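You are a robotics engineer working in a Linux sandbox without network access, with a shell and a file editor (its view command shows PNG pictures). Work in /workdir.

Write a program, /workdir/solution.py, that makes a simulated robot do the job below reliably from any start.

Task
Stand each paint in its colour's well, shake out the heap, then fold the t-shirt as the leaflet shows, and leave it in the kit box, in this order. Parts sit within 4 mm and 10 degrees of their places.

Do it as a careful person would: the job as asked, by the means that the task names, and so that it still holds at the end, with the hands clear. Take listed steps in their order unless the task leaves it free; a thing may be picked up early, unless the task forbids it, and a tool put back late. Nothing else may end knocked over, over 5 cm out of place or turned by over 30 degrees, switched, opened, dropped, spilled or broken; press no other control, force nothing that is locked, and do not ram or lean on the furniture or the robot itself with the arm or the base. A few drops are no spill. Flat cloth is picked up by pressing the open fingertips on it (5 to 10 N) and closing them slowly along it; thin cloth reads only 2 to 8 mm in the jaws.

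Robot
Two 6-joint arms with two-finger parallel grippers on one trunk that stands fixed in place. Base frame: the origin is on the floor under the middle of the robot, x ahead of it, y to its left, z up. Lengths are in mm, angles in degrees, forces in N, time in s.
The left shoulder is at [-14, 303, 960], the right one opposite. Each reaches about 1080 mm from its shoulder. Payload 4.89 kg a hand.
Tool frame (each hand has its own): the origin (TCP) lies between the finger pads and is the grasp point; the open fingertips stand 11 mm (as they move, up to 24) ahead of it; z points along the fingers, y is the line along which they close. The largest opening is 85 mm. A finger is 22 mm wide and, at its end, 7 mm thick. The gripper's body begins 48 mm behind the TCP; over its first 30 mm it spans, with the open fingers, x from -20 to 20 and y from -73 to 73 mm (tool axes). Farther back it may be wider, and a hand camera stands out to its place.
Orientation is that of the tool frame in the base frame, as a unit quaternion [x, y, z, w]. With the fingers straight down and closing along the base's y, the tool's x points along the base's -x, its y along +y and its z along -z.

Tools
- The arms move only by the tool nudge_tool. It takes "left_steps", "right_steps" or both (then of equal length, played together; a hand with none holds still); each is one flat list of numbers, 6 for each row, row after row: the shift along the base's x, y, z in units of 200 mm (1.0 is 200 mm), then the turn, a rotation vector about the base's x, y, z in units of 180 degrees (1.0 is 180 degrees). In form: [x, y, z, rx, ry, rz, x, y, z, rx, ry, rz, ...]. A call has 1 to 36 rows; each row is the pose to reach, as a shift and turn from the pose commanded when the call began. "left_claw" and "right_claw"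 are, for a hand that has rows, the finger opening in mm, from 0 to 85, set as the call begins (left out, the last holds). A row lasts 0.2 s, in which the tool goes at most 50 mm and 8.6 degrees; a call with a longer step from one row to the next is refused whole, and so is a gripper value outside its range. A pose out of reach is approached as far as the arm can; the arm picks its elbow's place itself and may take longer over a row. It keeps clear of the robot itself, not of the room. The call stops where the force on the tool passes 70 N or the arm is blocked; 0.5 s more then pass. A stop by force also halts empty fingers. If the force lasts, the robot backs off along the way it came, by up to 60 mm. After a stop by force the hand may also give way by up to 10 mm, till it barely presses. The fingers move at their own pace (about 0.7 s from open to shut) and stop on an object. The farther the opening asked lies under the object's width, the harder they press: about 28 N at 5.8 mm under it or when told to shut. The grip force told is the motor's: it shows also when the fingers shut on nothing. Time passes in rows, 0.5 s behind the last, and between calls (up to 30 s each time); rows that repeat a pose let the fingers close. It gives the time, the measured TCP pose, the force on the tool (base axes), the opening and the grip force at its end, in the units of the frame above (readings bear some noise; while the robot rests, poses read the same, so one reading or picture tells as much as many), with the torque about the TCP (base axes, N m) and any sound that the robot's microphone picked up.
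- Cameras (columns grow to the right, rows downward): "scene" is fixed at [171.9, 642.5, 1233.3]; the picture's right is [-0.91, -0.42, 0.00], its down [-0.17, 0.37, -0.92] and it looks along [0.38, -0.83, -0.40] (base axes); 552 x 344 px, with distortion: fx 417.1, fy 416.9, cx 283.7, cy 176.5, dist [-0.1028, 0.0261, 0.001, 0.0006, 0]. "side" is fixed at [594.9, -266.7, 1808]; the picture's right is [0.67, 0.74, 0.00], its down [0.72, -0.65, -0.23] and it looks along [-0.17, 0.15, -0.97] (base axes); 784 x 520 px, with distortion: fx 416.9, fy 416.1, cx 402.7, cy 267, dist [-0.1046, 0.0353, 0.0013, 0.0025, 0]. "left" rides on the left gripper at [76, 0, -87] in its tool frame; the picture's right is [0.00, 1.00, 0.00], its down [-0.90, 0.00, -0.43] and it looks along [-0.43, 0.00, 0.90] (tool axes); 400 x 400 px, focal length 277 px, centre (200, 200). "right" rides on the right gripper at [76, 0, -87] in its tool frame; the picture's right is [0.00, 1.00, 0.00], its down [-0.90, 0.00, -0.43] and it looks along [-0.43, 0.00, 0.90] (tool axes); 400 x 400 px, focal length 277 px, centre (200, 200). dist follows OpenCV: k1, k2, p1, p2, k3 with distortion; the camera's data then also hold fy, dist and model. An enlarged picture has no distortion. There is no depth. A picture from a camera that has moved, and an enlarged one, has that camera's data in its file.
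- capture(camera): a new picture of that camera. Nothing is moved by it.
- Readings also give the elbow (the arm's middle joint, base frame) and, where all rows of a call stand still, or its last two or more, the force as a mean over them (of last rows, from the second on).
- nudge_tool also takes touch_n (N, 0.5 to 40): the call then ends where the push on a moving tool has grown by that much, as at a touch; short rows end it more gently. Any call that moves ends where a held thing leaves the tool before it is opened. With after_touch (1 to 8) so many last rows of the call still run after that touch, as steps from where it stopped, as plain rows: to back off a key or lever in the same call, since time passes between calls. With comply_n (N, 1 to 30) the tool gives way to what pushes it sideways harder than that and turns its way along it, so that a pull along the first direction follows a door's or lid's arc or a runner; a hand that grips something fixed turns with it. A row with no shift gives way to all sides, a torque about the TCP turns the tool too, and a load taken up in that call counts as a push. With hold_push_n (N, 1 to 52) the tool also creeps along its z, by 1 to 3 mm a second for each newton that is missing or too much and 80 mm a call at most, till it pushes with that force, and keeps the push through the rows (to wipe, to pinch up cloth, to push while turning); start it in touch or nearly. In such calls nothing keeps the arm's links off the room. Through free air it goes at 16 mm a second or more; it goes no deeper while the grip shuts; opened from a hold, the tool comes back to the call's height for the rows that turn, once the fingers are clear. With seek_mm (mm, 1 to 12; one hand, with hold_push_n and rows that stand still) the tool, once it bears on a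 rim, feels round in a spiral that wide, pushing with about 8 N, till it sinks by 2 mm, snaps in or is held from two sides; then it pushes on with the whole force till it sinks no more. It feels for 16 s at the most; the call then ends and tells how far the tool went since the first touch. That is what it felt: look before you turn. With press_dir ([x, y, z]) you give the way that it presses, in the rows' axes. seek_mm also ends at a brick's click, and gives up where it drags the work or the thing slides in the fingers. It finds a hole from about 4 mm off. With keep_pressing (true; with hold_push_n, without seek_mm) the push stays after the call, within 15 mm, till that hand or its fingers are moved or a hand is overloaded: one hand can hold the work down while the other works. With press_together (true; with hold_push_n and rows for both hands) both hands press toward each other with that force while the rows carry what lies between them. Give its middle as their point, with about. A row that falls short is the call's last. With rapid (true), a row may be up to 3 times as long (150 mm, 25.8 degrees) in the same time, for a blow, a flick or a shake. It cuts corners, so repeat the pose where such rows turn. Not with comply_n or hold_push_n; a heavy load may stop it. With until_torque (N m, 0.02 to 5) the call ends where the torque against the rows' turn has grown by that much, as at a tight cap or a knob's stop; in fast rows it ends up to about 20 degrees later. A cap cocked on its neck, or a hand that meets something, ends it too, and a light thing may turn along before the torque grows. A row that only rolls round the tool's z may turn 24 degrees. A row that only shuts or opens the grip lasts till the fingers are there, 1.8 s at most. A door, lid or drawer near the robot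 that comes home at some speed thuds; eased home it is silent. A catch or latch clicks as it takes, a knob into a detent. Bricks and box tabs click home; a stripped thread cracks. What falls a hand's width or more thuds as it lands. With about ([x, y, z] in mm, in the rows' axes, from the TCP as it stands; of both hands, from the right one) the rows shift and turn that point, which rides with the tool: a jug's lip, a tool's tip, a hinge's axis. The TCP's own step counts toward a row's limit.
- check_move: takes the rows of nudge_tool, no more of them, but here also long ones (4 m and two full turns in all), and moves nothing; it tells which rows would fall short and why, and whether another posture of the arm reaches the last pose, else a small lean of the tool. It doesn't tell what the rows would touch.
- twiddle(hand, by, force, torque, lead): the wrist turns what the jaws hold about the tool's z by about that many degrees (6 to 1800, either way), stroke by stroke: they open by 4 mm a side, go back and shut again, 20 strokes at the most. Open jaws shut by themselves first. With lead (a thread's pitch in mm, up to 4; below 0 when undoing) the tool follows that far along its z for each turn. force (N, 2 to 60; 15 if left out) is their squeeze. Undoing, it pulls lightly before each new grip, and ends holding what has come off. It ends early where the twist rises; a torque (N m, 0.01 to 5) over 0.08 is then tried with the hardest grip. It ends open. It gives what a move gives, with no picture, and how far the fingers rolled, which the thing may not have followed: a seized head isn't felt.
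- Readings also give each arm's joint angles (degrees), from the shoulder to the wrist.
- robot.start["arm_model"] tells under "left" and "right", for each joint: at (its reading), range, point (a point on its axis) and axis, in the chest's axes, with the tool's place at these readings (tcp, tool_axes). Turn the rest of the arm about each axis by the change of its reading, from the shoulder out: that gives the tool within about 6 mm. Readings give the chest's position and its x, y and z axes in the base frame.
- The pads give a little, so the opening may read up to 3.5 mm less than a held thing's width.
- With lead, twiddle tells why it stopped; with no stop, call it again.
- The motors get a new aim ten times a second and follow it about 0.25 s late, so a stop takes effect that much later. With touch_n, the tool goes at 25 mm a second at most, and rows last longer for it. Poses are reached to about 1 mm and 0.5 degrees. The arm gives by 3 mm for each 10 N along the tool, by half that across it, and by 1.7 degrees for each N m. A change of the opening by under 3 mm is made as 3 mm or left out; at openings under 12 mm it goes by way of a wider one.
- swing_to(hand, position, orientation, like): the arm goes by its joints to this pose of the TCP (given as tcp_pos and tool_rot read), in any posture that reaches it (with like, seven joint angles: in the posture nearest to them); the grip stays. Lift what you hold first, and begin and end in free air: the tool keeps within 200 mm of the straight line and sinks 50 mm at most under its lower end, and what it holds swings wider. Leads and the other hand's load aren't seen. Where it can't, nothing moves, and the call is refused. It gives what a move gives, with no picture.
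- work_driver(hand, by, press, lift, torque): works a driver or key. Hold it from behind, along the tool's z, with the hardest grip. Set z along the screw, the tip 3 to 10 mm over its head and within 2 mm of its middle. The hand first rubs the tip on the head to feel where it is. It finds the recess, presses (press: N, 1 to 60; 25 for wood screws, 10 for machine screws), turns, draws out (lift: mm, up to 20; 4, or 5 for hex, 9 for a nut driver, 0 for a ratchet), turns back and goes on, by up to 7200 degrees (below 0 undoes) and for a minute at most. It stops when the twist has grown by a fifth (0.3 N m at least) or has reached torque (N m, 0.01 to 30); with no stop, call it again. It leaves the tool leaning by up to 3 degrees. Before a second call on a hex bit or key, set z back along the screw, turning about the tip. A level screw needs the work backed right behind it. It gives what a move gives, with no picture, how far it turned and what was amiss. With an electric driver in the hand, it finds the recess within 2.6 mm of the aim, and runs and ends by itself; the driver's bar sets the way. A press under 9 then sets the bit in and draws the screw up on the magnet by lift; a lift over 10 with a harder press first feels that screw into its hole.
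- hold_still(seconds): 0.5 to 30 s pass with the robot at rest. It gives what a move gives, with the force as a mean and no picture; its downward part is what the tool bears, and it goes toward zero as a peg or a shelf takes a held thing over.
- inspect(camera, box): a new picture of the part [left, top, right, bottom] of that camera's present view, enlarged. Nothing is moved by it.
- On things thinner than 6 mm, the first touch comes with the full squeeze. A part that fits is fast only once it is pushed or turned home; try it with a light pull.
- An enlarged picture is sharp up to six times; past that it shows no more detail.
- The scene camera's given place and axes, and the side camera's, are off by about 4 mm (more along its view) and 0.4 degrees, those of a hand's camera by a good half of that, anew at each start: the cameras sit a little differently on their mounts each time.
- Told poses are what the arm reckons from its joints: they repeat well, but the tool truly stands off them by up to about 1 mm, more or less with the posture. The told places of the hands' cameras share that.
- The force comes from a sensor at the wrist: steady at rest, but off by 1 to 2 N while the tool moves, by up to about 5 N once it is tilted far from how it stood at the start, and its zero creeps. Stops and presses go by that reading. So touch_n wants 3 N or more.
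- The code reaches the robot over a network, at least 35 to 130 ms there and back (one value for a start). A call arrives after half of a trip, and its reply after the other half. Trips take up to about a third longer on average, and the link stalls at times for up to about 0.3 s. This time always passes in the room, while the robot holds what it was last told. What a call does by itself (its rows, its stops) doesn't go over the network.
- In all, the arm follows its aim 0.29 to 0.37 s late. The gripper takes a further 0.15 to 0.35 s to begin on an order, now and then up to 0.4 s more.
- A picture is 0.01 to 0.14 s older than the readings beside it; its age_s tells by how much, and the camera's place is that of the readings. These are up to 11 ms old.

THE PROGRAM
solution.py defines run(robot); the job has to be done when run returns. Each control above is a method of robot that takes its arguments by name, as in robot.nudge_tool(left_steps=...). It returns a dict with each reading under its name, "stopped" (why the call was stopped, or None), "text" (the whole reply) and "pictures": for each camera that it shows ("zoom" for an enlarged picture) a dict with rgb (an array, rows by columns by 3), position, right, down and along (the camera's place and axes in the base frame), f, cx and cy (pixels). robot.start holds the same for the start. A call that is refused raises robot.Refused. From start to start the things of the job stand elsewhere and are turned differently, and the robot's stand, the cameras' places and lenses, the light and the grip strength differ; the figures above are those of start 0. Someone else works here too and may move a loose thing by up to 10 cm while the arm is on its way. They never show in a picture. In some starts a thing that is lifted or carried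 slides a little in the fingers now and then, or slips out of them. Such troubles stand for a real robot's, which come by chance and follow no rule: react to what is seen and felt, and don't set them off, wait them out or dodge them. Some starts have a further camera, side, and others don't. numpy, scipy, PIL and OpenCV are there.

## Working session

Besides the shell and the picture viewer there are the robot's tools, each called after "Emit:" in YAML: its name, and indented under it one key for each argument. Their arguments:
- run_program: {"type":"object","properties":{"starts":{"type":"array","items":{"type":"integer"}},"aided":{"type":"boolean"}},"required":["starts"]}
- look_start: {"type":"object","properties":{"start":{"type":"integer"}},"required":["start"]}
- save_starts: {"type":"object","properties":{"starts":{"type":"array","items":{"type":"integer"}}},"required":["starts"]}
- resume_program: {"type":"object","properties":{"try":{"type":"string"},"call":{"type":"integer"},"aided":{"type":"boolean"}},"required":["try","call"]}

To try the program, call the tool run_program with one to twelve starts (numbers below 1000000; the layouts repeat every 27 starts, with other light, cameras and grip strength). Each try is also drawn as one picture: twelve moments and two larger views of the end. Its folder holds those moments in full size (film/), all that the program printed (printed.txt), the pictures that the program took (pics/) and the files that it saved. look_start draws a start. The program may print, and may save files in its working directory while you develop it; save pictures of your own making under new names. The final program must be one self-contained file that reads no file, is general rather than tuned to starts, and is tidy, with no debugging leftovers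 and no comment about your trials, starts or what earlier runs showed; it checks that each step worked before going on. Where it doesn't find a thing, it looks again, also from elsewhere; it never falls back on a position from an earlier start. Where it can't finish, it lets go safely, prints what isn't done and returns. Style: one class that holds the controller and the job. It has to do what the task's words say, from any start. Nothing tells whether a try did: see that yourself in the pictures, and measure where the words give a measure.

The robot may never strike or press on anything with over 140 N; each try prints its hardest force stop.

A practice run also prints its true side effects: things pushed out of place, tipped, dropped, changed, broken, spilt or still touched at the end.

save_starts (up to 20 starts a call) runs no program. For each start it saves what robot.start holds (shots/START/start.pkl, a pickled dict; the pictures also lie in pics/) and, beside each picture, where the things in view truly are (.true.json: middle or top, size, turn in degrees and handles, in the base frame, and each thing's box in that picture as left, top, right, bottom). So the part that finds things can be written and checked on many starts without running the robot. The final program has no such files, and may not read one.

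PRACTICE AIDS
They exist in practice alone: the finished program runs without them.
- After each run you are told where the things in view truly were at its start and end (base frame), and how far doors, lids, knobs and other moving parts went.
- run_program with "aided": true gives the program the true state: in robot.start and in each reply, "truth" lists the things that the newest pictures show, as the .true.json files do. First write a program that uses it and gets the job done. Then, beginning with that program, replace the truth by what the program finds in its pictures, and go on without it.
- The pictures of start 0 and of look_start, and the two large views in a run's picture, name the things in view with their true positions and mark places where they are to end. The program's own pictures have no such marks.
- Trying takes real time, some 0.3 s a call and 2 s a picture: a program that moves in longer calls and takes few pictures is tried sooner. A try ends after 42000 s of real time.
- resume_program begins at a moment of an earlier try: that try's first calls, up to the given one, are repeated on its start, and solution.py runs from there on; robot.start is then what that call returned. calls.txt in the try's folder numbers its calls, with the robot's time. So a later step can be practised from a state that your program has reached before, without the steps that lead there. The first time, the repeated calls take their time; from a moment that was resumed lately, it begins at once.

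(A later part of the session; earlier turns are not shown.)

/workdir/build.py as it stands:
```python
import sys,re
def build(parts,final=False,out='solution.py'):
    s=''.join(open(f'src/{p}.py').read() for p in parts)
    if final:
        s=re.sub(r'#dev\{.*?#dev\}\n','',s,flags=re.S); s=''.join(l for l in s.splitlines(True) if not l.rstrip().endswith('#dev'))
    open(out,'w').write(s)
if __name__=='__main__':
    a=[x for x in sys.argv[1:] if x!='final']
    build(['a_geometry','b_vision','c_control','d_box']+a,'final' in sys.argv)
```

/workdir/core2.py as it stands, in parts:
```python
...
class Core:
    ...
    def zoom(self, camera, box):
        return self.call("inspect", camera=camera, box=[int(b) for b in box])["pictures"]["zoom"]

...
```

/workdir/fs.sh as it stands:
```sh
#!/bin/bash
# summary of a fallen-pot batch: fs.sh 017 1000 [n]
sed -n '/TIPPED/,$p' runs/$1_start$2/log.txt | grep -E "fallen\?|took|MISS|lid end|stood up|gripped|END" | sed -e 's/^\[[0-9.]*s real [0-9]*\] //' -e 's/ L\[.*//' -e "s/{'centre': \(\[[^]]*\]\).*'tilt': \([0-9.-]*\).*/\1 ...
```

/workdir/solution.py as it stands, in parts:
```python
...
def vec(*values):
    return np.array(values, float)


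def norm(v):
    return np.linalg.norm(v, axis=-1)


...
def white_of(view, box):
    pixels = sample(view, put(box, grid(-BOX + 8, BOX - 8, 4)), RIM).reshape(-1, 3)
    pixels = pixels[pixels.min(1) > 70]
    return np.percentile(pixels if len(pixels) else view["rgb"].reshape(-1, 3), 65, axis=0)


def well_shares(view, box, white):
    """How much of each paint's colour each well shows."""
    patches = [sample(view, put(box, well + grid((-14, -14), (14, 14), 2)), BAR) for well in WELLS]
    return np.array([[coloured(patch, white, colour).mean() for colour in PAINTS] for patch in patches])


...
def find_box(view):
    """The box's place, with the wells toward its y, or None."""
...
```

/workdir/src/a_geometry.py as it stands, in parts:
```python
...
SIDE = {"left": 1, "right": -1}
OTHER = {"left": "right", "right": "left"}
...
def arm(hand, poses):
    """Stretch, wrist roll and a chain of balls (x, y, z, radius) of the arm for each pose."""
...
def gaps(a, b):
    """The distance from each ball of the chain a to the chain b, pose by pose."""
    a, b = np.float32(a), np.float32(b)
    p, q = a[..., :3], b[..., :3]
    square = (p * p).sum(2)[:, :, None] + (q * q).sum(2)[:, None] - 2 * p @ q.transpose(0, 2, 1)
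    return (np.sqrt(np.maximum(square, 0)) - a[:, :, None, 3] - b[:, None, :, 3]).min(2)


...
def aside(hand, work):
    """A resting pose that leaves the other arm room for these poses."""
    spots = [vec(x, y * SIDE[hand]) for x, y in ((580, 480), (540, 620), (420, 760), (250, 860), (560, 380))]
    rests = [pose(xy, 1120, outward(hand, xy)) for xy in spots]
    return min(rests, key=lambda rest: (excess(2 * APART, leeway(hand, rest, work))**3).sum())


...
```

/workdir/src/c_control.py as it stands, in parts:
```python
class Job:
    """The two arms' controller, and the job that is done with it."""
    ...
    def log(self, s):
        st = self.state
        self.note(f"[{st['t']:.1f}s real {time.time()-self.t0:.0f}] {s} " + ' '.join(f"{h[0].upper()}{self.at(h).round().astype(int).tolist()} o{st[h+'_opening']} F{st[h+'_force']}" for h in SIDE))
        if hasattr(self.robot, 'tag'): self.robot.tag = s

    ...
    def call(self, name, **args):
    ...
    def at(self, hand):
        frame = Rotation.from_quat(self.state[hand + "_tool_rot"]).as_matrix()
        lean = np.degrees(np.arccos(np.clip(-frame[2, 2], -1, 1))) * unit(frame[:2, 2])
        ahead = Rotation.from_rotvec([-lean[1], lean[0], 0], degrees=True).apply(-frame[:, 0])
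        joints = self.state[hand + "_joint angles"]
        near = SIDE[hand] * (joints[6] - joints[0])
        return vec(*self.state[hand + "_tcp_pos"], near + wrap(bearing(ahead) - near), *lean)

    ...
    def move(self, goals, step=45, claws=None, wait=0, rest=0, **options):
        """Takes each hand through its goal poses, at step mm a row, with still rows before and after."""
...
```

Emit:
run_program:
  starts: [1000,1005,1017,1007,1010,1014,1021,1025]
  aided: true

```text
start 1000: the program ran to its end; ended at 249 s after 147 calls; force stops 0; side effects: none; picture: runs/018_start1000/film.png
truly, at the start (base frame, mm): kit box middle [463.0, 46.0, 757.0], turned 165.0 degrees; red fabric paint middle [402.0, 75.0, 766.0], turned 165.0 degrees; orange fabric paint middle [549.0, 110.0, 766.0], turned 165.0 degrees; green fabric paint middle [466.0, 56.0, 766.0], turned 165.0 degrees; blue fabric paint middle [420.0, 149.0, 766.0], turned 165.0 degrees; purple fabric paint middle [526.0, 35.0, 766.0], turned 165.0 degrees; black fabric paint middle [485.0, 133.0, 766.0], turned 165.0 degrees; kit box inside top [470.0, 70.0, 745.0], turned 165.0 degrees; yellow t-shirt middle [858.0, -222.0, 772.0], its own corners (two of the hem, then the upper outer ends) [[781.0, -201.0, 741.0], [853.0, -217.0, 741.0], [873.0, -331.0, 741.0], [830.0, -132.0, 741.0]], the middle of its top edge [930.0, -270.0, 745.0], 21% lying open; stamping kit leaflet middle [816.0, 207.0, 873.0], turned -80.0 degrees
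truly, at the end (base frame, mm): kit box middle [463.0, 46.0, 757.0], turned 165.0 degrees; red fabric paint middle [525.0, -117.0, 766.0], turned -137.0 degrees; orange fabric paint middle [486.0, -106.0, 766.0], turned 165.0 degrees; green fabric paint middle [445.0, -96.0, 766.0], turned 165.0 degrees; blue fabric paint middle [406.0, -85.0, 766.0], turned 167.0 degrees; purple fabric paint middle [366.0, -73.0, 766.0], turned 131.0 degrees; black fabric paint middle [326.0, -64.0, 766.0], turned -3.0 degrees; kit box inside top [470.0, 70.0, 745.0], turned 165.0 degrees; yellow t-shirt middle [858.0, -222.0, 772.0], its own corners (two of the hem, then the upper outer ends) [[781.0, -201.0, 741.0], [853.0, -217.0, 741.0], [873.0, -331.0, 741.0], [830.0, -132.0, 741.0]], the middle of its top edge [930.0, -270.0, 745.0], 21% lying open; stamping kit leaflet middle [816.0, 207.0, 873.0], turned -80.0 degrees

start 1005: the program ran to its end; ended at 48 s after 29 calls; force stops 0; side effects: none; picture: runs/018_start1005/film.png
truly, at the start (base frame, mm): kit box middle [454.0, -55.0, 757.0], turned -175.0 degrees; red fabric paint middle [387.0, -49.0, 766.0], turned -175.0 degrees; orange fabric paint middle [513.0, 34.0, 766.0], turned -175.0 degrees; green fabric paint middle [453.0, -45.0, 766.0], turned -175.0 degrees; blue fabric paint middle [379.0, 27.0, 766.0], turned -175.0 degrees; purple fabric paint middle [517.0, -44.0, 766.0], turned -175.0 degrees; black fabric paint middle [444.0, 35.0, 766.0], turned -175.0 degrees; kit box inside top [452.0, -30.0, 745.0], turned -175.0 degrees; yellow t-shirt middle [879.0, -109.0, 772.0], its own corners (two of the hem, then the upper outer ends) [[805.0, -137.0, 741.0], [871.0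, -107.0, 741.0], [956.0, -188.0, 741.0], [803.0, -53.0, 741.0]], the middle of its top edge [966.0, -105.0, 745.0], 20% lying open; stamping kit leaflet middle [836.0, 192.0, 873.0], turned -104.0 degrees
truly, at the end (base frame, mm): kit box middle [454.0, -55.0, 757.0], turned -175.0 degrees; red fabric paint middle [394.0, -148.0, 760.0], turned -74.0 degrees; orange fabric paint middle [360.0, -56.0, 760.0], turned 165.0 degrees; green fabric paint middle [453.0, -45.0, 766.0], turned -175.0 degrees; blue fabric paint middle [379.0, 27.0, 766.0], turned -175.0 degrees; purple fabric paint middle [517.0, -44.0, 766.0], turned -175.0 degrees; black fabric paint middle [444.0, 35.0, 766.0], turned -175.0 degrees; kit box inside top [452.0, -30.0, 745.0], turned -175.0 degrees; yellow t-shirt middle [879.0, -109.0, 772.0], its own corners (two of the hem, then the upper outer ends) [[805.0, -137.0, 741.0], [871.0, -107.0, 741.0], [956.0, -188.0, 741.0], [803.0, -53.0, 741.0]], the middle of its top edge [966.0, -105.0, 745.0], 20% lying open
EXC

start 1017: the program ran to its end; ended at 299 s after 186 calls; force stops 0; side effects: none; picture: runs/018_start1017/film.png
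truly, at the start (base frame, mm): kit box middle [461.0, 93.0, 757.0], turned 38.0 degrees; red fabric paint middle [521.0, 124.0, 766.0], turned 38.0 degrees; orange fabric paint middle [460.0, -14.0, 766.0], turned 38.0 degrees; green fabric paint middle [467.0, 85.0, 766.0], turned 38.0 degrees; blue fabric paint middle [569.0, 65.0, 766.0], turned 38.0 degrees; purple fabric paint middle [414.0, 49.0, 766.0], turned 38.0 degrees; black fabric paint middle [518.0, 23.0, 766.0], turned 38.0 degrees; kit box inside top [476.0, 73.0, 745.0], turned 38.0 degrees; yellow t-shirt middle [933.0, 34.0, 772.0], its own corners (two of the hem, then the upper outer ends) [[854.0, 31.0, 741.0], [926.0, 38.0, 741.0], [981.0, -65.0, 741.0], [879.0, 112.0, 741.0]], the middle of its top edge [1017.0, 11.0, 745.0], 21% lying open; stamping kit leaflet middle [803.0, 419.0, 873.0], turned -85.0 degrees
truly, at the end (base frame, mm): kit box middle [461.0, 93.0, 757.0], turned 38.0 degrees; red fabric paint middle [294.0, 141.0, 766.0], turned 167.0 degrees; orange fabric paint middle [326.0, 167.0, 766.0], turned 48.0 degrees; green fabric paint middle [359.0, 192.0, 766.0], turned -16.0 degrees; blue fabric paint middle [391.0, 216.0, 766.0], turned 38.0 degrees; purple fabric paint middle [424.0, 242.0, 766.0], turned 38.0 degrees; black fabric paint middle [456.0, 266.0, 766.0], turned 80.0 degrees; kit box inside top [477.0, 73.0, 745.0], turned 38.0 degrees; yellow t-shirt middle [933.0, 34.0, 772.0], its own corners (two of the hem, then the upper outer ends) [[854.0, 31.0, 741.0], [926.0, 38.0, 741.0], [981.0, -65.0, 741.0], [879.0, 112.0, 741.0]], the middle of its top edge [1017.0, 11.0, 745.0], 21% lying open

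start 1007: the program ran to its end; ended at 410 s after 240 calls; force stops 0; side effects: none; picture: runs/018_start1007/film.png
truly, at the start (base frame, mm): kit box middle [429.0, 59.0, 757.0], turned -90.0 degrees; red fabric paint middle [418.0, -7.0, 766.0], turned -90.0 degrees; orange fabric paint middle [345.0, 124.0, 766.0], turned -90.0 degrees; green fabric paint middle [419.0, 59.0, 766.0], turned -90.0 degrees; blue fabric paint middle [342.0, -10.0, 766.0], turned -90.0 degrees; purple fabric paint middle [423.0, 123.0, 766.0], turned -90.0 degrees; black fabric paint middle [339.0, 56.0, 766.0], turned -90.0 degrees; kit box inside top [404.0, 59.0, 745.0], turned -90.0 degrees; yellow t-shirt middle [862.0, 17.0, 772.0], its own corners (two of the hem, then the upper outer ends) [[787.0, -9.0, 741.0], [855.0, 18.0, 741.0], [936.0, -65.0, 741.0], [789.0, 76.0, 741.0]], the middle of its top edge [949.0, 17.0, 745.0], 21% lying open; stamping kit leaflet middle [826.0, 462.0, 873.0], turned -94.0 degrees
truly, at the end (base frame, mm): kit box middle [429.0, 59.0, 757.0], turned -90.0 degrees; red fabric paint middle [569.0, 163.0, 766.0], turned 57.0 degrees; orange fabric paint middle [570.0, 122.0, 766.0], turned -90.0 degrees; green fabric paint middle [569.0, 80.0, 766.0], turned 45.0 degrees; blue fabric paint middle [570.0, 40.0, 766.0], turned -89.0 degrees; purple fabric paint middle [571.0, -2.0, 766.0], turned -91.0 degrees; black fabric paint middle [572.0, -42.0, 766.0], turned -63.0 degrees; kit box inside top [404.0, 59.0, 745.0], turned -90.0 degrees; yellow t-shirt middle [862.0, 17.0, 772.0], its own corners (two of the hem, then the upper outer ends) [[787.0, -9.0, 741.0], [855.0, 18.0, 741.0], [936.0, -65.0, 741.0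], [789.0, 76.0, 741.0]], the middle of its top edge [949.0, 17.0, 745.0], 21% lying open

start 1010: the program ran to its end; ended at 468 s after 289 calls; force stops 0; side effects: none; picture: runs/018_start1010/film.png
truly, at the start (base frame, mm): kit box middle [414.0, 91.0, 757.0], turned 87.0 degrees; red fabric paint middle [430.0, 156.0, 766.0], turned 87.0 degrees; orange fabric paint middle [495.0, 20.0, 766.0], turned 87.0 degrees; green fabric paint middle [424.0, 90.0, 766.0], turned 87.0 degrees; blue fabric paint middle [506.0, 154.0, 766.0], turned 87.0 degrees; purple fabric paint middle [417.0, 26.0, 766.0], turned 87.0 degrees; black fabric paint middle [504.0, 88.0, 766.0], turned 87.0 degrees; kit box inside top [439.0, 89.0, 745.0], turned 87.0 degrees; yellow t-shirt middle [849.0, -15.0, 772.0], its own corners (two of the hem, then the upper outer ends) [[770.0, -18.0, 741.0], [842.0, -11.0, 741.0], [897.0, -114.0, 741.0], [795.0, 63.0, 741.0]], the middle of its top edge [933.0, -39.0, 745.0], 20% lying open; stamping kit leaflet middle [784.0, 289.0, 873.0], turned -76.0 degrees
truly, at the end (base frame, mm): kit box middle [413.0, 90.0, 757.0], turned 87.0 degrees; red fabric paint middle [265.0, -4.0, 766.0], turned -18.0 degrees; orange fabric paint middle [269.0, 38.0, 766.0], turned -172.0 degrees; green fabric paint middle [270.0, 77.0, 766.0], turned 87.0 degrees; blue fabric paint middle [273.0, 119.0, 766.0], turned 86.0 degrees; purple fabric paint middle [275.0, 161.0, 766.0], turned 58.0 degrees; black fabric paint middle [279.0, 201.0, 766.0], turned -172.0 degrees; kit box inside top [438.0, 89.0, 745.0], turned 87.0 degrees; yellow t-shirt middle [849.0, -15.0, 772.0], its own corners (two of the hem, then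 the upper outer ends) [[770.0, -18.0, 741.0], [842.0, -11.0, 741.0], [897.0, -114.0, 741.0], [795.0, 63.0, 741.0]], the middle of its top edge [933.0, -39.0, 745.0], 20% lying open; stamping kit leaflet middle [784.0, 289.0, 873.0], turned -76.0 degrees

start 1014: the program ran to its end; ended at 363 s after 251 calls; force stops 0; side effects: none; picture: runs/018_start1014/film.png
truly, at the start (base frame, mm): kit box middle [490.0, -27.0, 757.0], turned 125.0 degrees; red fabric paint middle [463.0, 34.0, 766.0], turned 125.0 degrees; orange fabric paint middle [597.0, -34.0, 766.0], turned 125.0 degrees; green fabric paint middle [498.0, -21.0, 766.0], turned 125.0 degrees; blue fabric paint middle [524.0, 79.0, 766.0], turned 125.0 degrees; purple fabric paint middle [531.0, -76.0, 766.0], turned 125.0 degrees; black fabric paint middle [563.0, 26.0, 766.0], turned 125.0 degrees; kit box inside top [511.0, -13.0, 745.0], turned 125.0 degrees; yellow t-shirt middle [905.0, -166.0, 772.0], its own corners (two of the hem, then the upper outer ends) [[827.0, -158.0, 741.0], [899.0, -162.0, 741.0], [938.0, -272.0, 741.0], [864.0, -81.0, 741.0]], the middle of its top edge [984.0, -202.0, 745.0], 20% lying open; stamping kit leaflet middle [837.0, 171.0, 873.0], turned -90.0 degrees
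truly, at the end (base frame, mm): kit box middle [490.0, -27.0, 757.0], turned 125.0 degrees; red fabric paint middle [432.0, -192.0, 766.0], turned 26.0 degrees; orange fabric paint middle [409.0, -157.0, 766.0], turned 125.0 degrees; green fabric paint middle [385.0, -125.0, 766.0], turned 121.0 degrees; blue fabric paint middle [363.0, -91.0, 766.0], turned 47.0 degrees; purple fabric paint middle [340.0, -56.0, 766.0], turned -38.0 degrees; black fabric paint middle [316.0, -23.0, 766.0], turned -63.0 degrees; kit box inside top [511.0, -13.0, 745.0], turned 125.0 degrees; yellow t-shirt middle [905.0, -166.0, 772.0], its own corners (two of the hem, then the upper outer ends) [[827.0, -158.0, 741.0], [899.0, -162.0, 741.0], [938.0, -272.0, 741.0], [864.0, -81.0, 741.0]], the middle of its top edge [984.0, -202.0, 745.0], 20% lying open; stamping kit leaflet middle [837.0, 171.0, 873.0], turned -90.0 degrees

start 1021: the program ran to its end; ended at 295 s after 174 calls; force stops 0; side effects: none; picture: runs/018_start1021/film.png
truly, at the start (base frame, mm): kit box middle [586.0, 103.0, 757.0], turned -175.0 degrees; red fabric paint middle [519.0, 110.0, 766.0], turned -175.0 degrees; orange fabric paint middle [645.0, 192.0, 766.0], turned -175.0 degrees; green fabric paint middle [585.0, 113.0, 766.0], turned -175.0 degrees; blue fabric paint middle [511.0, 185.0, 766.0], turned -175.0 degrees; purple fabric paint middle [649.0, 114.0, 766.0], turned -175.0 degrees; black fabric paint middle [577.0, 193.0, 766.0], turned -175.0 degrees; kit box inside top [584.0, 128.0, 745.0], turned -175.0 degrees; yellow t-shirt middle [969.0, -122.0, 772.0], its own corners (two of the hem, then the upper outer ends) [[889.0, -121.0, 741.0], [962.0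, -118.0, 741.0], [1011.0, -224.0, 741.0], [919.0, -41.0, 741.0]], the middle of its top edge [1051.0, -150.0, 745.0], 21% lying open; stamping kit leaflet middle [897.0, 206.0, 873.0], turned -94.0 degrees
truly, at the end (base frame, mm): kit box middle [586.0, 103.0, 757.0], turned -175.0 degrees; red fabric paint middle [699.0, -28.0, 766.0], turned -176.0 degrees; orange fabric paint middle [658.0, -32.0, 766.0], turned 20.0 degrees; green fabric paint middle [617.0, -36.0, 766.0], turned -119.0 degrees; blue fabric paint middle [577.0, -39.0, 766.0], turned -175.0 degrees; purple fabric paint middle [536.0, -42.0, 766.0], turned 58.0 degrees; black fabric paint middle [495.0, -46.0, 766.0], turned 62.0 degrees; kit box inside top [584.0, 128.0, 745.0], turned -175.0 degrees; yellow t-shirt middle [969.0, -122.0, 772.0], its own corners (two of the hem, then the upper outer ends) [[889.0, -121.0, 741.0], [962.0, -118.0, 741.0], [1011.0, -224.0, 741.0], [919.0, -41.0, 741.0]], the middle of its top edge [1051.0, -150.0, 745.0], 21% lying open; stamping kit leaflet middle [897.0, 206.0, 873.0], turned -94.0 degrees

start 1025: the program ran to its end; ended at 217 s after 118 calls; force stops 0; side effects: none; picture: runs/018_start1025/film.png
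truly, at the start (base frame, mm): kit box middle [484.0, -39.0, 757.0], turned -124.0 degrees; red fabric paint middle [437.0, -88.0, 766.0], turned -124.0 degrees; orange fabric paint middle [450.0, 62.0, 766.0], turned -124.0 degrees; green fabric paint middle [475.0, -34.0, 766.0], turned -124.0 degrees; blue fabric paint middle [373.0, -47.0, 766.0], turned -124.0 degrees; purple fabric paint middle [514.0, 17.0, 766.0], turned -124.0 degrees; black fabric paint middle [407.0, 9.0, 766.0], turned -124.0 degrees; kit box inside top [463.0, -26.0, 745.0], turned -124.0 degrees; yellow t-shirt middle [899.0, -181.0, 772.0], its own corners (two of the hem, then the upper outer ends) [[820.0, -176.0, 741.0], [893.0, -177.0, 741.0], [937.0, -285.0, 741.0], [854.0, -98.0, 741.0]], the middle of its top edge [980.0, -213.0, 745.0], 21% lying open; stamping kit leaflet middle [853.0, 304.0, 873.0], turned -86.0 degrees
truly, at the end (base frame, mm): kit box middle [484.0, -39.0, 757.0], turned -124.0 degrees; red fabric paint middle [657.0, -33.0, 766.0], turned -123.0 degrees; orange fabric paint middle [634.0, -66.0, 766.0], turned -60.0 degrees; green fabric paint middle [613.0, -100.0, 766.0], turned -124.0 degrees; blue fabric paint middle [590.0, -134.0, 766.0], turned -101.0 degrees; purple fabric paint middle [567.0, -168.0, 766.0], turned 164.0 degrees; black fabric paint middle [545.0, -202.0, 766.0], turned -77.0 degrees; kit box inside top [463.0, -26.0, 745.0], turned -124.0 degrees; yellow t-shirt middle [899.0, -181.0, 772.0], its own corners (two of the hem, then the upper outer ends) [[820.0, -176.0, 741.0], [893.0, -177.0, 741.0], [937.0, -285.0, 741.0], [854.0, -98.0, 741.0]], the middle of its top edge [980.0, -213.0, 745.0], 21% lying open
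```

```bash
cd /workdir; tail -n 9 runs/018_start1005/log.txt | cut -c1-160; for s in 1007 1010 1014; do echo "== $s"; ./fs.sh 018 $s 200 | tr '|' '\n' | grep -E "^M|took|None" | sed 's/ cost.*//' | cut -c1-48 | tr '\n' '|' | cut -c1-1500; echo; done; grep -h END runs/018*/log.txt | sed "s/.*'tilt': \([0-9.-]*\).*/\1/" | sort | uniq -c; grep -h "  pot " runs/018*/log.txt | sed "s/.*'tilt': \([0-9.-]*\).*/\1/" | sort | uniq -c
```

```text
    self.tip_over(hand, str(c), rng)
    ~~~~~~~~~~~~~^^^^^^^^^^^^^^^^^^^
  File "solution.py", line 983, in tip_over
    self.see_box(hand)
    ~~~~~~~~~~~~^^^^^^
  File "solution.py", line 768, in see_box
    raise Miss("the kit box is not to be seen")
<run_path>.Miss: the kit box is not to be seen

== 1007
M:red?|M:purple?|M:black?|M:green?|took True [47. 88.] -30 z 0 o 43.2|took False [59. 50.] -90 z -0 o 29.5|took False [-41. 57.] -156 z 1 o 29.5|F purple 0.39 None [482, 83, 766] t0|F red 0.38 None [479, -9, 766] t0|took False [-77. -24.] 180 z 0 o 29.5|F black 0.38 None [483, 65, 766] t0|took False [ 48. -49.] -114 z 0 o 29.5|F green 0.39 None [474, 55, 766] t0|

== 1010
M:red?|F red 0.49 None [269, 4, 774] t64|M:red?|F orange 0.39 None [311, 11, 766] t0|MISS an arm did not get where it was sent|F orange 0.39 None [310, 10, 766] t0|MISS an arm did not get where it was sent|F purple 0.38 None [416, 26, 766] t0|M:red?|F red 0.5 None [266, 2, 774] t70|M:red?|F orange 0.43 None [309, 10, 766] t0|M:red?|F red 0.39 None [262, 1, 774] t47|M:red?|F green 0.39 None [423, 89, 766] t0|M:red?|F red 0.39 None [262, 1, 774] t47|M:red?|F black 0.36 None [461, 12, 767] t0|M:red?|F red 0.4 None [261, 2, 774] t47|M:red?|F blue 0.38 None [506, 153, 767] t0|M:red?|F red 0.4 None [261, 2, 774] t47|M:red?|F red 0.39 None [261, 2, 774] t47|M:red?|F red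 0.39 None [261, 2, 774] t47|M:red?|F red 0.4 None [261, 2, 774] t47|M:red?|took False [11. 51.] -147 z 1 o 29.5|

== 1014
M:blue?|M:black?|F black 0.64 None [396, 1, 760] t90|M:black?|M:black?|F black 0.65 None [396, 1, 760] t90|M:black?|F green 0.39 None [496, -21, 766] t0|M:black?|took False [-69. 60.] -82 z 0 o 29.7|F black 0.64 None [396, 1, 760] t90|M:black?|F black 0.63 None [396, 1, 760] t90|M:black?|took False [-55. -7.] -1 z -0 o 30|F purple 0.39 None [466, -75, 766] t0|F black 0.61 None [396, 1, 760] t90|M:black?|took False [77. 59.] 59 z 0 o 29.7|F black 0.38 None [454, -63, 766] t0|F blue 0.38 None [513, 1, 767] t0|

     42 0
     30 0
      1 120
     11 90
```

```bash
cd /workdir && python - <<'EOF'
import solution as S, json, numpy as np, glob
from PIL import Image
def V(p):
    j=json.load(open(p[:-4]+'.json')); j['rgb']=np.array(Image.open(p).convert('RGB')); return j
a=sorted(glob.glob('runs/018_start1005/pics/*_left.png'))
for p in a[-8:]:
    v=V(p); b=S.vec(452,-56,-175); sh=S.well_shares(v,b,S.white_of(v,b)); print(p[-12:],round(v['position'][2]),S.find_box(v),sh.max(1).round(2),sh.argmax(1))
b=sorted(glob.glob('runs/018_start1010/pics/*_left.png')+glob.glob('runs/018_start1010/pics/*_right.png'))
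c=[p for p in b if abs(V(p)['position'][2]-978)<2 and S.norm(np.array(V(p)['position'][:2])-(262,2))<25]
print(len(c))
Image.fromarray(np.hstack([V(p)['rgb'] for p in (a[-1],a[-2],c[1],c[-3])])).save('view/m.png')
EOF
grep -n -A14 "'tilt': 47" runs/018_start1010/log.txt | tail -n 16 | sed -e 's/ L\[.*//' | cut -c1-170
```

```text
006_left.png 1150 [ 452.07956904  -56.1869794  -175.17361169] [0.8  0.88 0.8  0.84 0.8  0.97] [0 1 2 3 4 5]
015_left.png 1151 [ 452.17575322  -56.1730411  -175.13253723] [0.8  0.88 0.79 0.84 0.8  0.96] [0 1 2 3 4 5]
024_left.png 947 None [0.   0.   0.   0.01 0.27 0.07] [0 0 0 3 5 5]
027_left.png 947 None [0.   0.   0.   0.02 0.27 0.07] [0 0 0 3 5 5]
029_left.png 947 None [0.   0.   0.   0.02 0.27 0.07] [0 0 0 3 5 5]
031_left.png 947 None [0.   0.   0.   0.02 0.27 0.07] [0 0 0 3 5 5]
033_left.png 947 None [0.   0.   0.   0.02 0.27 0.07] [0 0 0 3 5 5]
036_left.png 947 None [0.   0.   0.   0.02 0.27 0.07] [0 0 0 3 5 5]
1
106-[395.2s real 968] box [412.2  90.3  86.7] loose {'red': [-90.0, 157.0]}
107:  fallen? red 0.4 None {'centre': [261.0, 2.0, 774.0], 'yaw': -3.0, 'tilt': 47, 'foot_top_z': [744.0, 804.0]}
108-[407.6s real 999] gripped red [255.5  10. ] [261.0, 2.0, 774.0]
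109-  stopped: stopped in row 1 (left hand): the force on the tool changed by as much as was asked; the commanded pose now li
110-[411.7s real 1018] set on the floor
111-[416.6s real 1033] box [407.9  87.9  86.5] loose {'red': [22.0, 57.0]}
112-[420.9s real 1045] MISS the red paint or its well is not where it was
113-[422.6s real 1050] box [408.1  88.   86.5] loose {'red': [21.0, 58.0]}
114-  fallen? red 0.92 [355.4380421  102.49205755 120.        ] {'centre': [359.0, 103.0, 760.0], 'yaw': 30.0, 'tilt': 90, 'foot_top_z': [739.0, 781.0]}
115-  fallen? red 0.93 [355.4380421  102.49205755 120.        ] {'centre': [359.0, 103.0, 760.0], 'yaw': 30.0, 'tilt': 90, 'foot_top_z': [739.0, 781.0]}
116-  lid end 120.0 [1.129 0.017]
117-[435.6s real 1082] took fallen by_ends False [11. 51.] -147 z 1 o 29.5 cost 0
118-  stopped: stopped in row 1 (right hand): the force on the tool changed by as much as was asked; the commanded pose now l
119-[441.6s real 1108] stood up
120-[448.0s real 1125] box [408.1  88.   86.5] loose {'red': [-10.0, 48.0]}
121-[458.2s real 1155] gripped red [361.   83.9] [361.0, 85.0, 766.0]Traceback (most recent call last):
  File "<stdin>", line 11, in <module>
IndexError: list index out of range
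```

View /workdir/view/m.png

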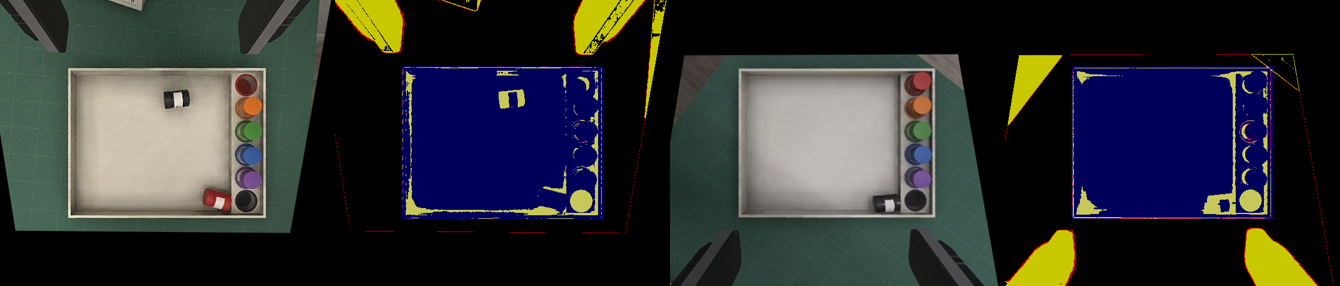

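```bash
cd /workdir && head -n 14 runs/018_start1005/log.txt | cut -c1-260; sed -n '14,30p' runs/018_start1005/calls.txt | tr '\n' '|' | cut -c1-900; python - <<'EOF'
import solution as S, json, numpy as np, glob
from PIL import Image
def V(p):
    j=json.load(open(p[:-4]+'.json')); j['rgb']=np.array(Image.open(p).convert('RGB')); return j
v=V('runs/018_start1005/pics/036_left.png'); print({k:v[k] for k in ('position','right','along')})
b=sorted(glob.glob('runs/018_start1010/pics/*_left.png')+glob.glob('runs/018_start1010/pics/*_right.png'))
c=[p for p in b if abs(V(p)['position'][2]-958)<2 and S.norm(np.array(V(p)['position'][:2])-(262,2))<35]
f=sorted(glob.glob('runs/018_start1005/film/*'))
im=Image.open(f[-1]).convert('RGB'); im=im.resize((int(400*im.width/im.height),400))
Image.fromarray(np.hstack([np.array(im)]+[V(p)['rgb'] for p in (c[0],c[-2])])).save('view/m.png')
EOF
```

```text
[2.2s real 6] survey [ 451.7  -58.4 -175.2] spot [250. -40.   0.] hub [470. -20.] park [470. 410. -90.] L[433, 320, 1364, 0, -8, 0] o85.3 F[0.6, -0.4, -1.0] R[432, -60, 1363, 0, -8, 0] o85.3 F[0.9, 0.3, -0.8]
  SHORT left [ -0.   0. -30.   0.  -0.  -0.]
  SHORT left [-144.  -52. -216. -153.   56.   28.]
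  SHORT right [330. 380.   0.  60.  -0.   0.]
  SHORT left [-144.  -52. -216. -153.   56.   28.]
  SHORT right [330. 380.   0.  60.  -0.   0.]
  SHORT left [-144.  -52. -506. -153.   56.   28.]
  SHORT right [330. 380.   0.  60.  -0.   0.]
  SHORT left [-144.  -52. -216. -153.   56.   28.]
  SHORT right [330. 380.   0.  60.  -0.   0.]
  SHORT left [-144.  -52. -506. -153.   56.   28.]
  SHORT right [330. 380.   0.  60.  -0.   0.]
  SHORT left [-144.  -52. -216. -153.   56.   28.]
  SHORT right [330. 380.   0.  60.  -0.   0.]
14 27.1 s nudge_tool|15 28.9 s nudge_tool|16 36.1 s nudge_tool|17 38.6 s nudge_tool|18 40.2 s nudge_tool|19 40.3 s capture|20 41.8 s nudge_tool|21 41.9 s capture|22 43.4 s nudge_tool|23 43.5 s capture|24 45.0 s nudge_tool|25 45.0 s capture|26 46.6 s nudge_tool|27 46.6 s capture|28 48.1 s nudge_tool|29 48.1 s capture|
{'position': [343.5, -89.9, 946.7], 'right': [0.5222, -0.8528, 0.0015], 'along': [0.3802, 0.2312, -0.8956]}
```

View /workdir/view/m.png

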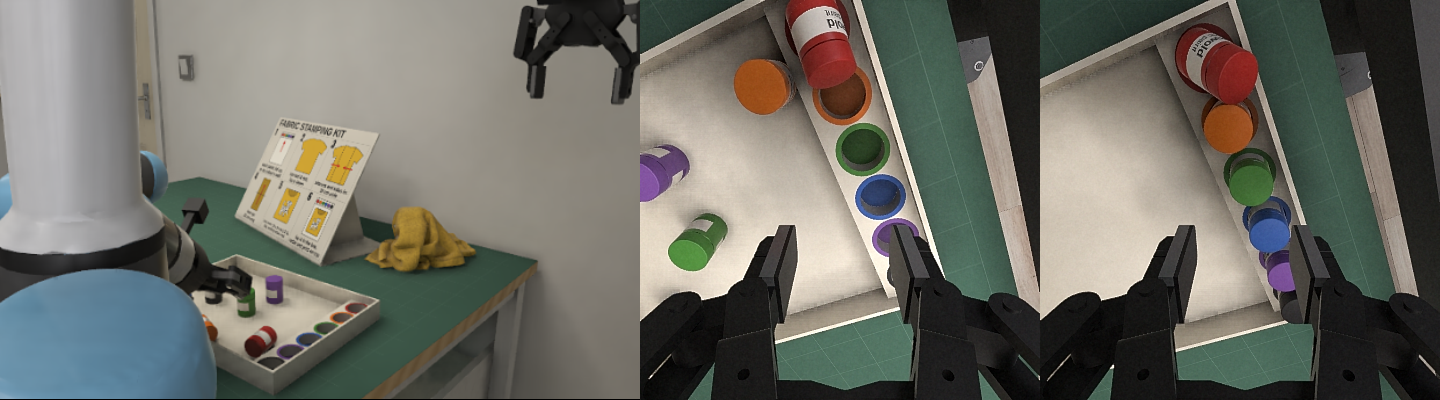

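```bash
cd /workdir && grep -c SHORT runs/01[3-8]*/log.txt | grep -v ':0' ; grep -h -A1 SHORT runs/01[3-6]*/log.txt | cut -c1-100 | head -20; grep -B6 -A3 "limit at" runs/016_start179/log.txt 2>/dev/null | cut -c1-250;  grep -B4 -A2 "76 N" runs/016_start179/log.txt | cut -c1-250
cat > src/x_free.py <<'EOF'

def run(robot):
    np.set_printoptions(legacy='1.25', suppress=True)
    job = Job(robot)
    job.state = job.call('hold_still', seconds=0.5)
    job.log('stuck')
    print(gaps(arm('left', job.at('left'))[2], arm('right', job.at('right'))[2]).min())
    for hand in ('right', 'left'):
        q = job.at(hand)
        for name, goal in (('aside', aside(hand, job.at(OTHER[hand]))), ('out', q + vec(20, 60 * SIDE[hand], 10, 0, 0, 0))):
            ok = job.move({hand: goal}); print(hand, name, ok, job.at(hand).round(), job.state['text'][-160:].replace('\n', ' ') if not ok else '')
            if ok: break
EOF
python build.py x_free
```

```text
runs/013_start81/log.txt:30
runs/013_start86/log.txt:1
runs/013_start88/log.txt:2
runs/013_start91/log.txt:8
runs/014_start114/log.txt:1
runs/015_start150/log.txt:1
runs/016_start173/log.txt:1
runs/016_start175/log.txt:1
runs/018_start1005/log.txt:13
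  SHORT left [76. 14. 70.  0.  2.  4.]
  SHORT left [-117.  -60.   37.    0.    2.    4.]
  SHORT right [-308. -478.    0.  -71.    0.    0.]
[66.8s real 146] MISS the red paint or its well is not where it was L[309, -272, 928, -116, 2, 4] o4
--
  SHORT left [74. 14. 68.  0.  2.  4.]
  SHORT left [-119.  -60.   35.   -0.    2.    3.]
  SHORT right [-310. -481.    1.  -71.   -0.    0.]
[73.8s real 164] MISS the red paint or its well is not where it was L[306, -272, 926, -116, 2, 3] o4
--
  SHORT left [74. 14. 68.  0.  2.  4.]
  SHORT left [-120.  -59.   35.    0.    1.    3.]
  SHORT right [-309. -479.    0.  -71.    0.   -0.]
[80.8s real 182] MISS the red paint or its well is not where it was L[307, -271, 926, -116, 1, 3] o4
--
  SHORT left [75. 14. 69. -0.  2.  4.]
  SHORT left [-119.  -60.   35.   -0.    2.    4.]
  SHORT right [-310. -480.    0.  -71.   -0.   -0.]
[88.7s real 201] MISS the red paint or its well is not where it was L[307, -272, 926, -116, 2, 4] o4
--
[376.9s real 5744] stroked 19 L[480, 226, 766, 0, 0, 0] o85.3 F[-0.9, 0.1, 0.8] R[580, -480, 1120, -7, 0, 0] o36.4 F[-0.2, -0.5, 1.2]
  TRUTH {'name': 'yellow t-shirt', 'centre': [403.0, 225.0, 762.0], 'corners': [[334.0, 143.0, 778.0], [534.0, 164.0, 747.0], [524.0, 300.0, 752.0], [331.0, 309.0, 779.0]], 'top_z': 798.0, 'own_corners': [[485.0, 253.0, 748.0], [487.0, 189.0, 749.0],
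  expect place 9098 OK
  in box 176 229 fill 0.90 print 6660 [ -94. -165.] [84. 65.] top 798.0
  plan 1 {'left': (array([ 331.,  231.,  764., -120.,    7.,   12.]), array([ 344.,  236.,  773., -120.,    0.,    0.])), 'right': (array([476., 227., 764., 180., -14.,  -0.]), array([500., 227., 772., 180., -14.,  -0.]))}
[386.1s real 5799] above L[331, 231, 843, -120, 7, 12] o40.3 F[-0.6, -0.1, 0.4] R[476, 227, 843, 180, -14, 0] o40.3 F[-0.4, -0.8, 0.5]
  stopped: stopped in row 5 (left hand): the force on the tool passed its limit at 76 N (the readings are from after the 
[387.6s real 5827] MISS an arm did not get where it was sent L[332, 230, 791, -120, 7, 12] o40.3 F[0.2, -0.5, 3.7] R[476, 228, 791, 180, -14, 0] o40.3 F[-0.4, -0.2, 0.5]
[400.8s real 5974] pressed [1.5] L[502, 228, 770, -90, 0, 0] o48.2 F[0.0, 0.3, 1.8] R[580, -480, 1121, -7, 0, 0] o54.4 F[0.2, -0.6, 0.9]
[401.7s real 6010] pressed [4.5] L[502, 228, 770, -90, 0, 0] o49.0 F[-0.6, 0.4, 4.8] R[580, -480, 1121, -7, 0, 0] o54.4 F[0.3, -0.9, 0.6]
  expect place 9098 OK
  in box 176 229 fill 0.90 print 6660 [ -94. -165.] [84. 65.] top 798.0
  plan 1 {'left': (array([ 331.,  231.,  764., -120.,    7.,   12.]), array([ 344.,  236.,  773., -120.,    0.,    0.])), 'right': (array([476., 227., 764., 180., -14.,  -0.]), array([500., 227., 772., 180., -14.,  -0.]))}
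[386.1s real 5799] above L[331, 231, 843, -120, 7, 12] o40.3 F[-0.6, -0.1, 0.4] R[476, 227, 843, 180, -14, 0] o40.3 F[-0.4, -0.8, 0.5]
  stopped: stopped in row 5 (left hand): the force on the tool passed its limit at 76 N (the readings are from after the 
[387.6s real 5827] MISS an arm did not get where it was sent L[332, 230, 791, -120, 7, 12] o40.3 F[0.2, -0.5, 3.7] R[476, 228, 791, 180, -14, 0] o40.3 F[-0.4, -0.2, 0.5]
[400.8s real 5974] pressed [1.5] L[502, 228, 770, -90, 0, 0] o48.2 F[0.0, 0.3, 1.8] R[580, -480, 1121, -7, 0, 0] o54.4 F[0.2, -0.6, 0.9]
```

Emit:
resume_program:
  try: "runs/018_start1005"
  call: 19
  aided: true

```text
start 1005: the program ran to its end; ended at 49 s after 4 calls; force stops 0; side effects: none; picture: runs/019_start1005/film.png
truly, at the start (base frame, mm): kit box middle [454.0, -55.0, 757.0], turned -175.0 degrees; red fabric paint middle [387.0, -49.0, 766.0], turned -175.0 degrees; orange fabric paint middle [513.0, 34.0, 766.0], turned -175.0 degrees; green fabric paint middle [453.0, -45.0, 766.0], turned -175.0 degrees; blue fabric paint middle [379.0, 27.0, 766.0], turned -175.0 degrees; purple fabric paint middle [517.0, -44.0, 766.0], turned -175.0 degrees; black fabric paint middle [444.0, 35.0, 766.0], turned -175.0 degrees; kit box inside top [452.0, -30.0, 745.0], turned -175.0 degrees; yellow t-shirt middle [879.0, -109.0, 772.0], its own corners (two of the hem, then the upper outer ends) [[805.0, -137.0, 741.0], [871.0, -107.0, 741.0], [956.0, -188.0, 741.0], [803.0, -53.0, 741.0]], the middle of its top edge [966.0, -105.0, 745.0], 20% lying open; stamping kit leaflet middle [836.0, 192.0, 873.0], turned -104.0 degrees
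truly, at the end (base frame, mm): kit box middle [454.0, -55.0, 757.0], turned -175.0 degrees; red fabric paint middle [394.0, -148.0, 760.0], turned -74.0 degrees; orange fabric paint middle [360.0, -56.0, 760.0], turned 165.0 degrees; green fabric paint middle [453.0, -45.0, 766.0], turned -175.0 degrees; blue fabric paint middle [379.0, 27.0, 766.0], turned -175.0 degrees; purple fabric paint middle [517.0, -44.0, 766.0], turned -175.0 degrees; black fabric paint middle [444.0, 35.0, 766.0], turned -175.0 degrees; kit box inside top [452.0, -30.0, 745.0], turned -175.0 degrees; yellow t-shirt middle [879.0, -109.0, 772.0], its own corners (two of the hem, then the upper outer ends) [[805.0, -137.0, 741.0], [871.0, -107.0, 741.0], [956.0, -188.0, 741.0], [803.0, -53.0, 741.0]], the middle of its top edge [966.0, -105.0, 745.0], 20% lying open
21.206635
right aside False [ 580. -480. 1120.   -7.   -0.    0.] ht joints allow a turn about the tool's z of: [190.0, -160.0] chest position: [0.2, -0.0, 960.0] chest axes: [[1.0, 0.0, 0.0], [0.0, 1.0, 0.0], [0.0, 0.0, 1.0]]
right out False [ 580. -480. 1120.   -7.   -0.    0.] ht joints allow a turn about the tool's z of: [190.0, -160.0] chest position: [0.2, -0.0, 960.0] chest axes: [[1.0, 0.0, 0.0], [0.0, 1.0, 0.0], [0.0, 0.0, 1.0]]
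left aside True [ 580.  480. 1119.    7.   -0.    0.]
```

```bash
cd /workdir && grep -B1 -A1 SHORT runs/01[4-6]*/log.txt | cut -d/ -f2,3 | sed 's/.log.txt//' | cut -c1-150; grep -B12 -m1 "in box" runs/016_start179/log.txt | grep -v "TRUTH\|expect" | cut -c1-200; cat > v14.py <<'EOF'
# in-box zooms before/after the stroke: v14.py BATCH s1,s2 [n]
import glob,sys,re
from PIL import Image
import numpy as np
cols=[]; n=int(sys.argv[3]) if len(sys.argv)>3 else 2
for s in sys.argv[2].split(','):
    d=f'runs/{sys.argv[1]}_start{s}'; z=sorted(glob.glob(d+'/pics/*zoom.png')); k=0
    for l in open(d+'/log.txt'):
        if re.match(r'\[.*?\] seen ',l): k+=1
        if l.startswith('  TRUTH'): break
    a=Image.open(z[k-1]).convert('RGB'); w=a.width; col=[np.array(a.crop((w*.22,w*.05,w*.78,w*.55)).resize((300,268),Image.LANCZOS))]
    for p in z[k:k+n]:
        b=Image.open(p).convert('RGB'); w=b.width; col.append(np.array(b.crop((w*.15,0,w*.85,w*.62)).resize((300,268),Image.LANCZOS)))
    cols.append(np.vstack(col))
Image.fromarray(np.hstack(cols)).save('view/m.png')
EOF
python v14.py 016 163,164,169,173,178,179
```

```text
014_start114-  hem [0. 0. 0.] [inf] print 0 area 31768
014_start114:  SHORT right [ 1.  1.  6.  0. -0.  0.]
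014_start114-[342.6s real 3851] pressed [14.5] L[580, 480, 1121, 7, 0, 0] o85.0 F[0.9, 0.3, -0.5] R[563, -96, 770, 14, 0, 0] o35.6 F[-3.1, 1.9, 14.1]
--
015_start150-  hem [0. 0. 0.] [inf] print 8 area 33376
015_start150:  SHORT right [ 0. -1.  6. -0. -0. -1.]
015_start150-[437.7s real 5912] pressed [17.] L[580, 480, 1120, 6, 0, 0] o85.2 F[-0.4, -0.5, -0.5] R[541, -69, 770, 9, 0, -1] o35.2 F[-1.5, -2.8, 16.7
--
016_start173-[420.5s real 6268] stretched L[472, 327, 773, 149, -12, 7] o40.0 F[-3.2, 1.3, 4.4] R[322, 327, 776, 0, 15, 0] o40.5 F[5.1, -1.0, 14.0]
016_start173:  SHORT right [-3. -1. -7.  0. -0. -0.]
016_start173-  TRUTH {'name': 'yellow t-shirt', 'centre': [391.0, 323.0, 759.0], 'corners': [[297.0, 402.0, 765.0], [304.0, 237.0, 760.0], [519.0, 239
--
016_start175-[403.9s real 6198] stretched L[489, 275, 773, -150, -17, -10] o40.3 F[-0.3, -0.2, 0.1] R[326, 277, 775, 0, 8, 0] o40.7 F[4.4, -1.8, 13.0]
016_start175:  SHORT right [-2.  0. -6.  0. -0.  0.]
016_start175-  TRUTH {'name': 'yellow t-shirt', 'centre': [397.0, 280.0, 760.0], 'corners': [[299.0, 198.0, 772.0], [524.0, 195.0, 750.0], [519.0, 359
[329.2s real 4719] box at [473. 410. -89.] goal [470. 215. -90.] L[447, 466, 1049, 91, 0, -12] o85.0 F[0.1, 0.1, 0.0] R[580, -480, 1120, -7, 0, 0] o28.1 F[-0.7, -1.1, 0.9]
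[336.5s real 4739] bar L[614, 432, 770, 90, 0, 0] o54.0 F[-0.6, 0.1, 0.3] R[580, -480, 1120, -7, 0, 0] o28.1 F[0.1, -0.8, 1.1]
[338.8s real 4750] slid to [470. 215. -90.] L[612, 235, 769, 90, 0, 0] o54.0 F[-0.3, 0.5, -0.2] R[580, -480, 1120, -7, 0, 0] o28.1 F[0.5, -0.8, 0.9]
[345.2s real 4766] box at [466. 222. -90.] goal [470. 215. -90.] L[445, 158, 1049, -90, 0, 12] o85.3 F[-0.5, 0.3, -0.1] R[580, -480, 1120, -7, 0, 0] o28.1 F[0.3, -0.7, 0.6]
  plan 6 {'left': (array([473.,  20., 762., -87.,   1., -14.]), array([362., 270., 790., -90.,  -2.,  -8.])), 'right': (array([478., -84., 763.,  93.,  -1.,  20.]), array([362., 166., 788.,  90.,  -4.
[351.8s real 4814] pressed [7.9 6.2] L[474, 20, 769, -87, 1, -14] o53.3 F[-0.3, 1.6, 8.1] R[478, -84, 769, 93, -1, 20] o52.6 F[-1.6, -1.3, 7.1]
[355.6s real 5044] pinched L[474, 19, 775, -87, 1, -14] o8.3 F[1.0, -0.7, 2.7] R[478, -84, 775, 93, -1, 20] o9.7 F[-1.4, -0.2, 2.8]
[360.6s real 5295] over box L[544, 273, 1052, -90, 2, -16] o7.9 F[0.1, -0.1, -0.4] R[545, 168, 1052, 90, -1, 20] o9.4 F[-1.3, 0.1, 0.6]
    shirt [[528, 258, 853], [526, 201, 860], [534, 236, 953], [550, 227, 965]] [553.0, 226.0, 850.0] 0.08 1060.0
[364.2s real 5514] laid L[362, 270, 791, -90, -2, -8] o8.3 F[1.0, -0.6, 1.4] R[362, 166, 789, 90, -4, 26] o9.4 F[-0.4, 1.0, 3.4]
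  in box 180 210 fill 0.88 print 5848 [ -94. -165.] [86. 45.] top 800.0
```

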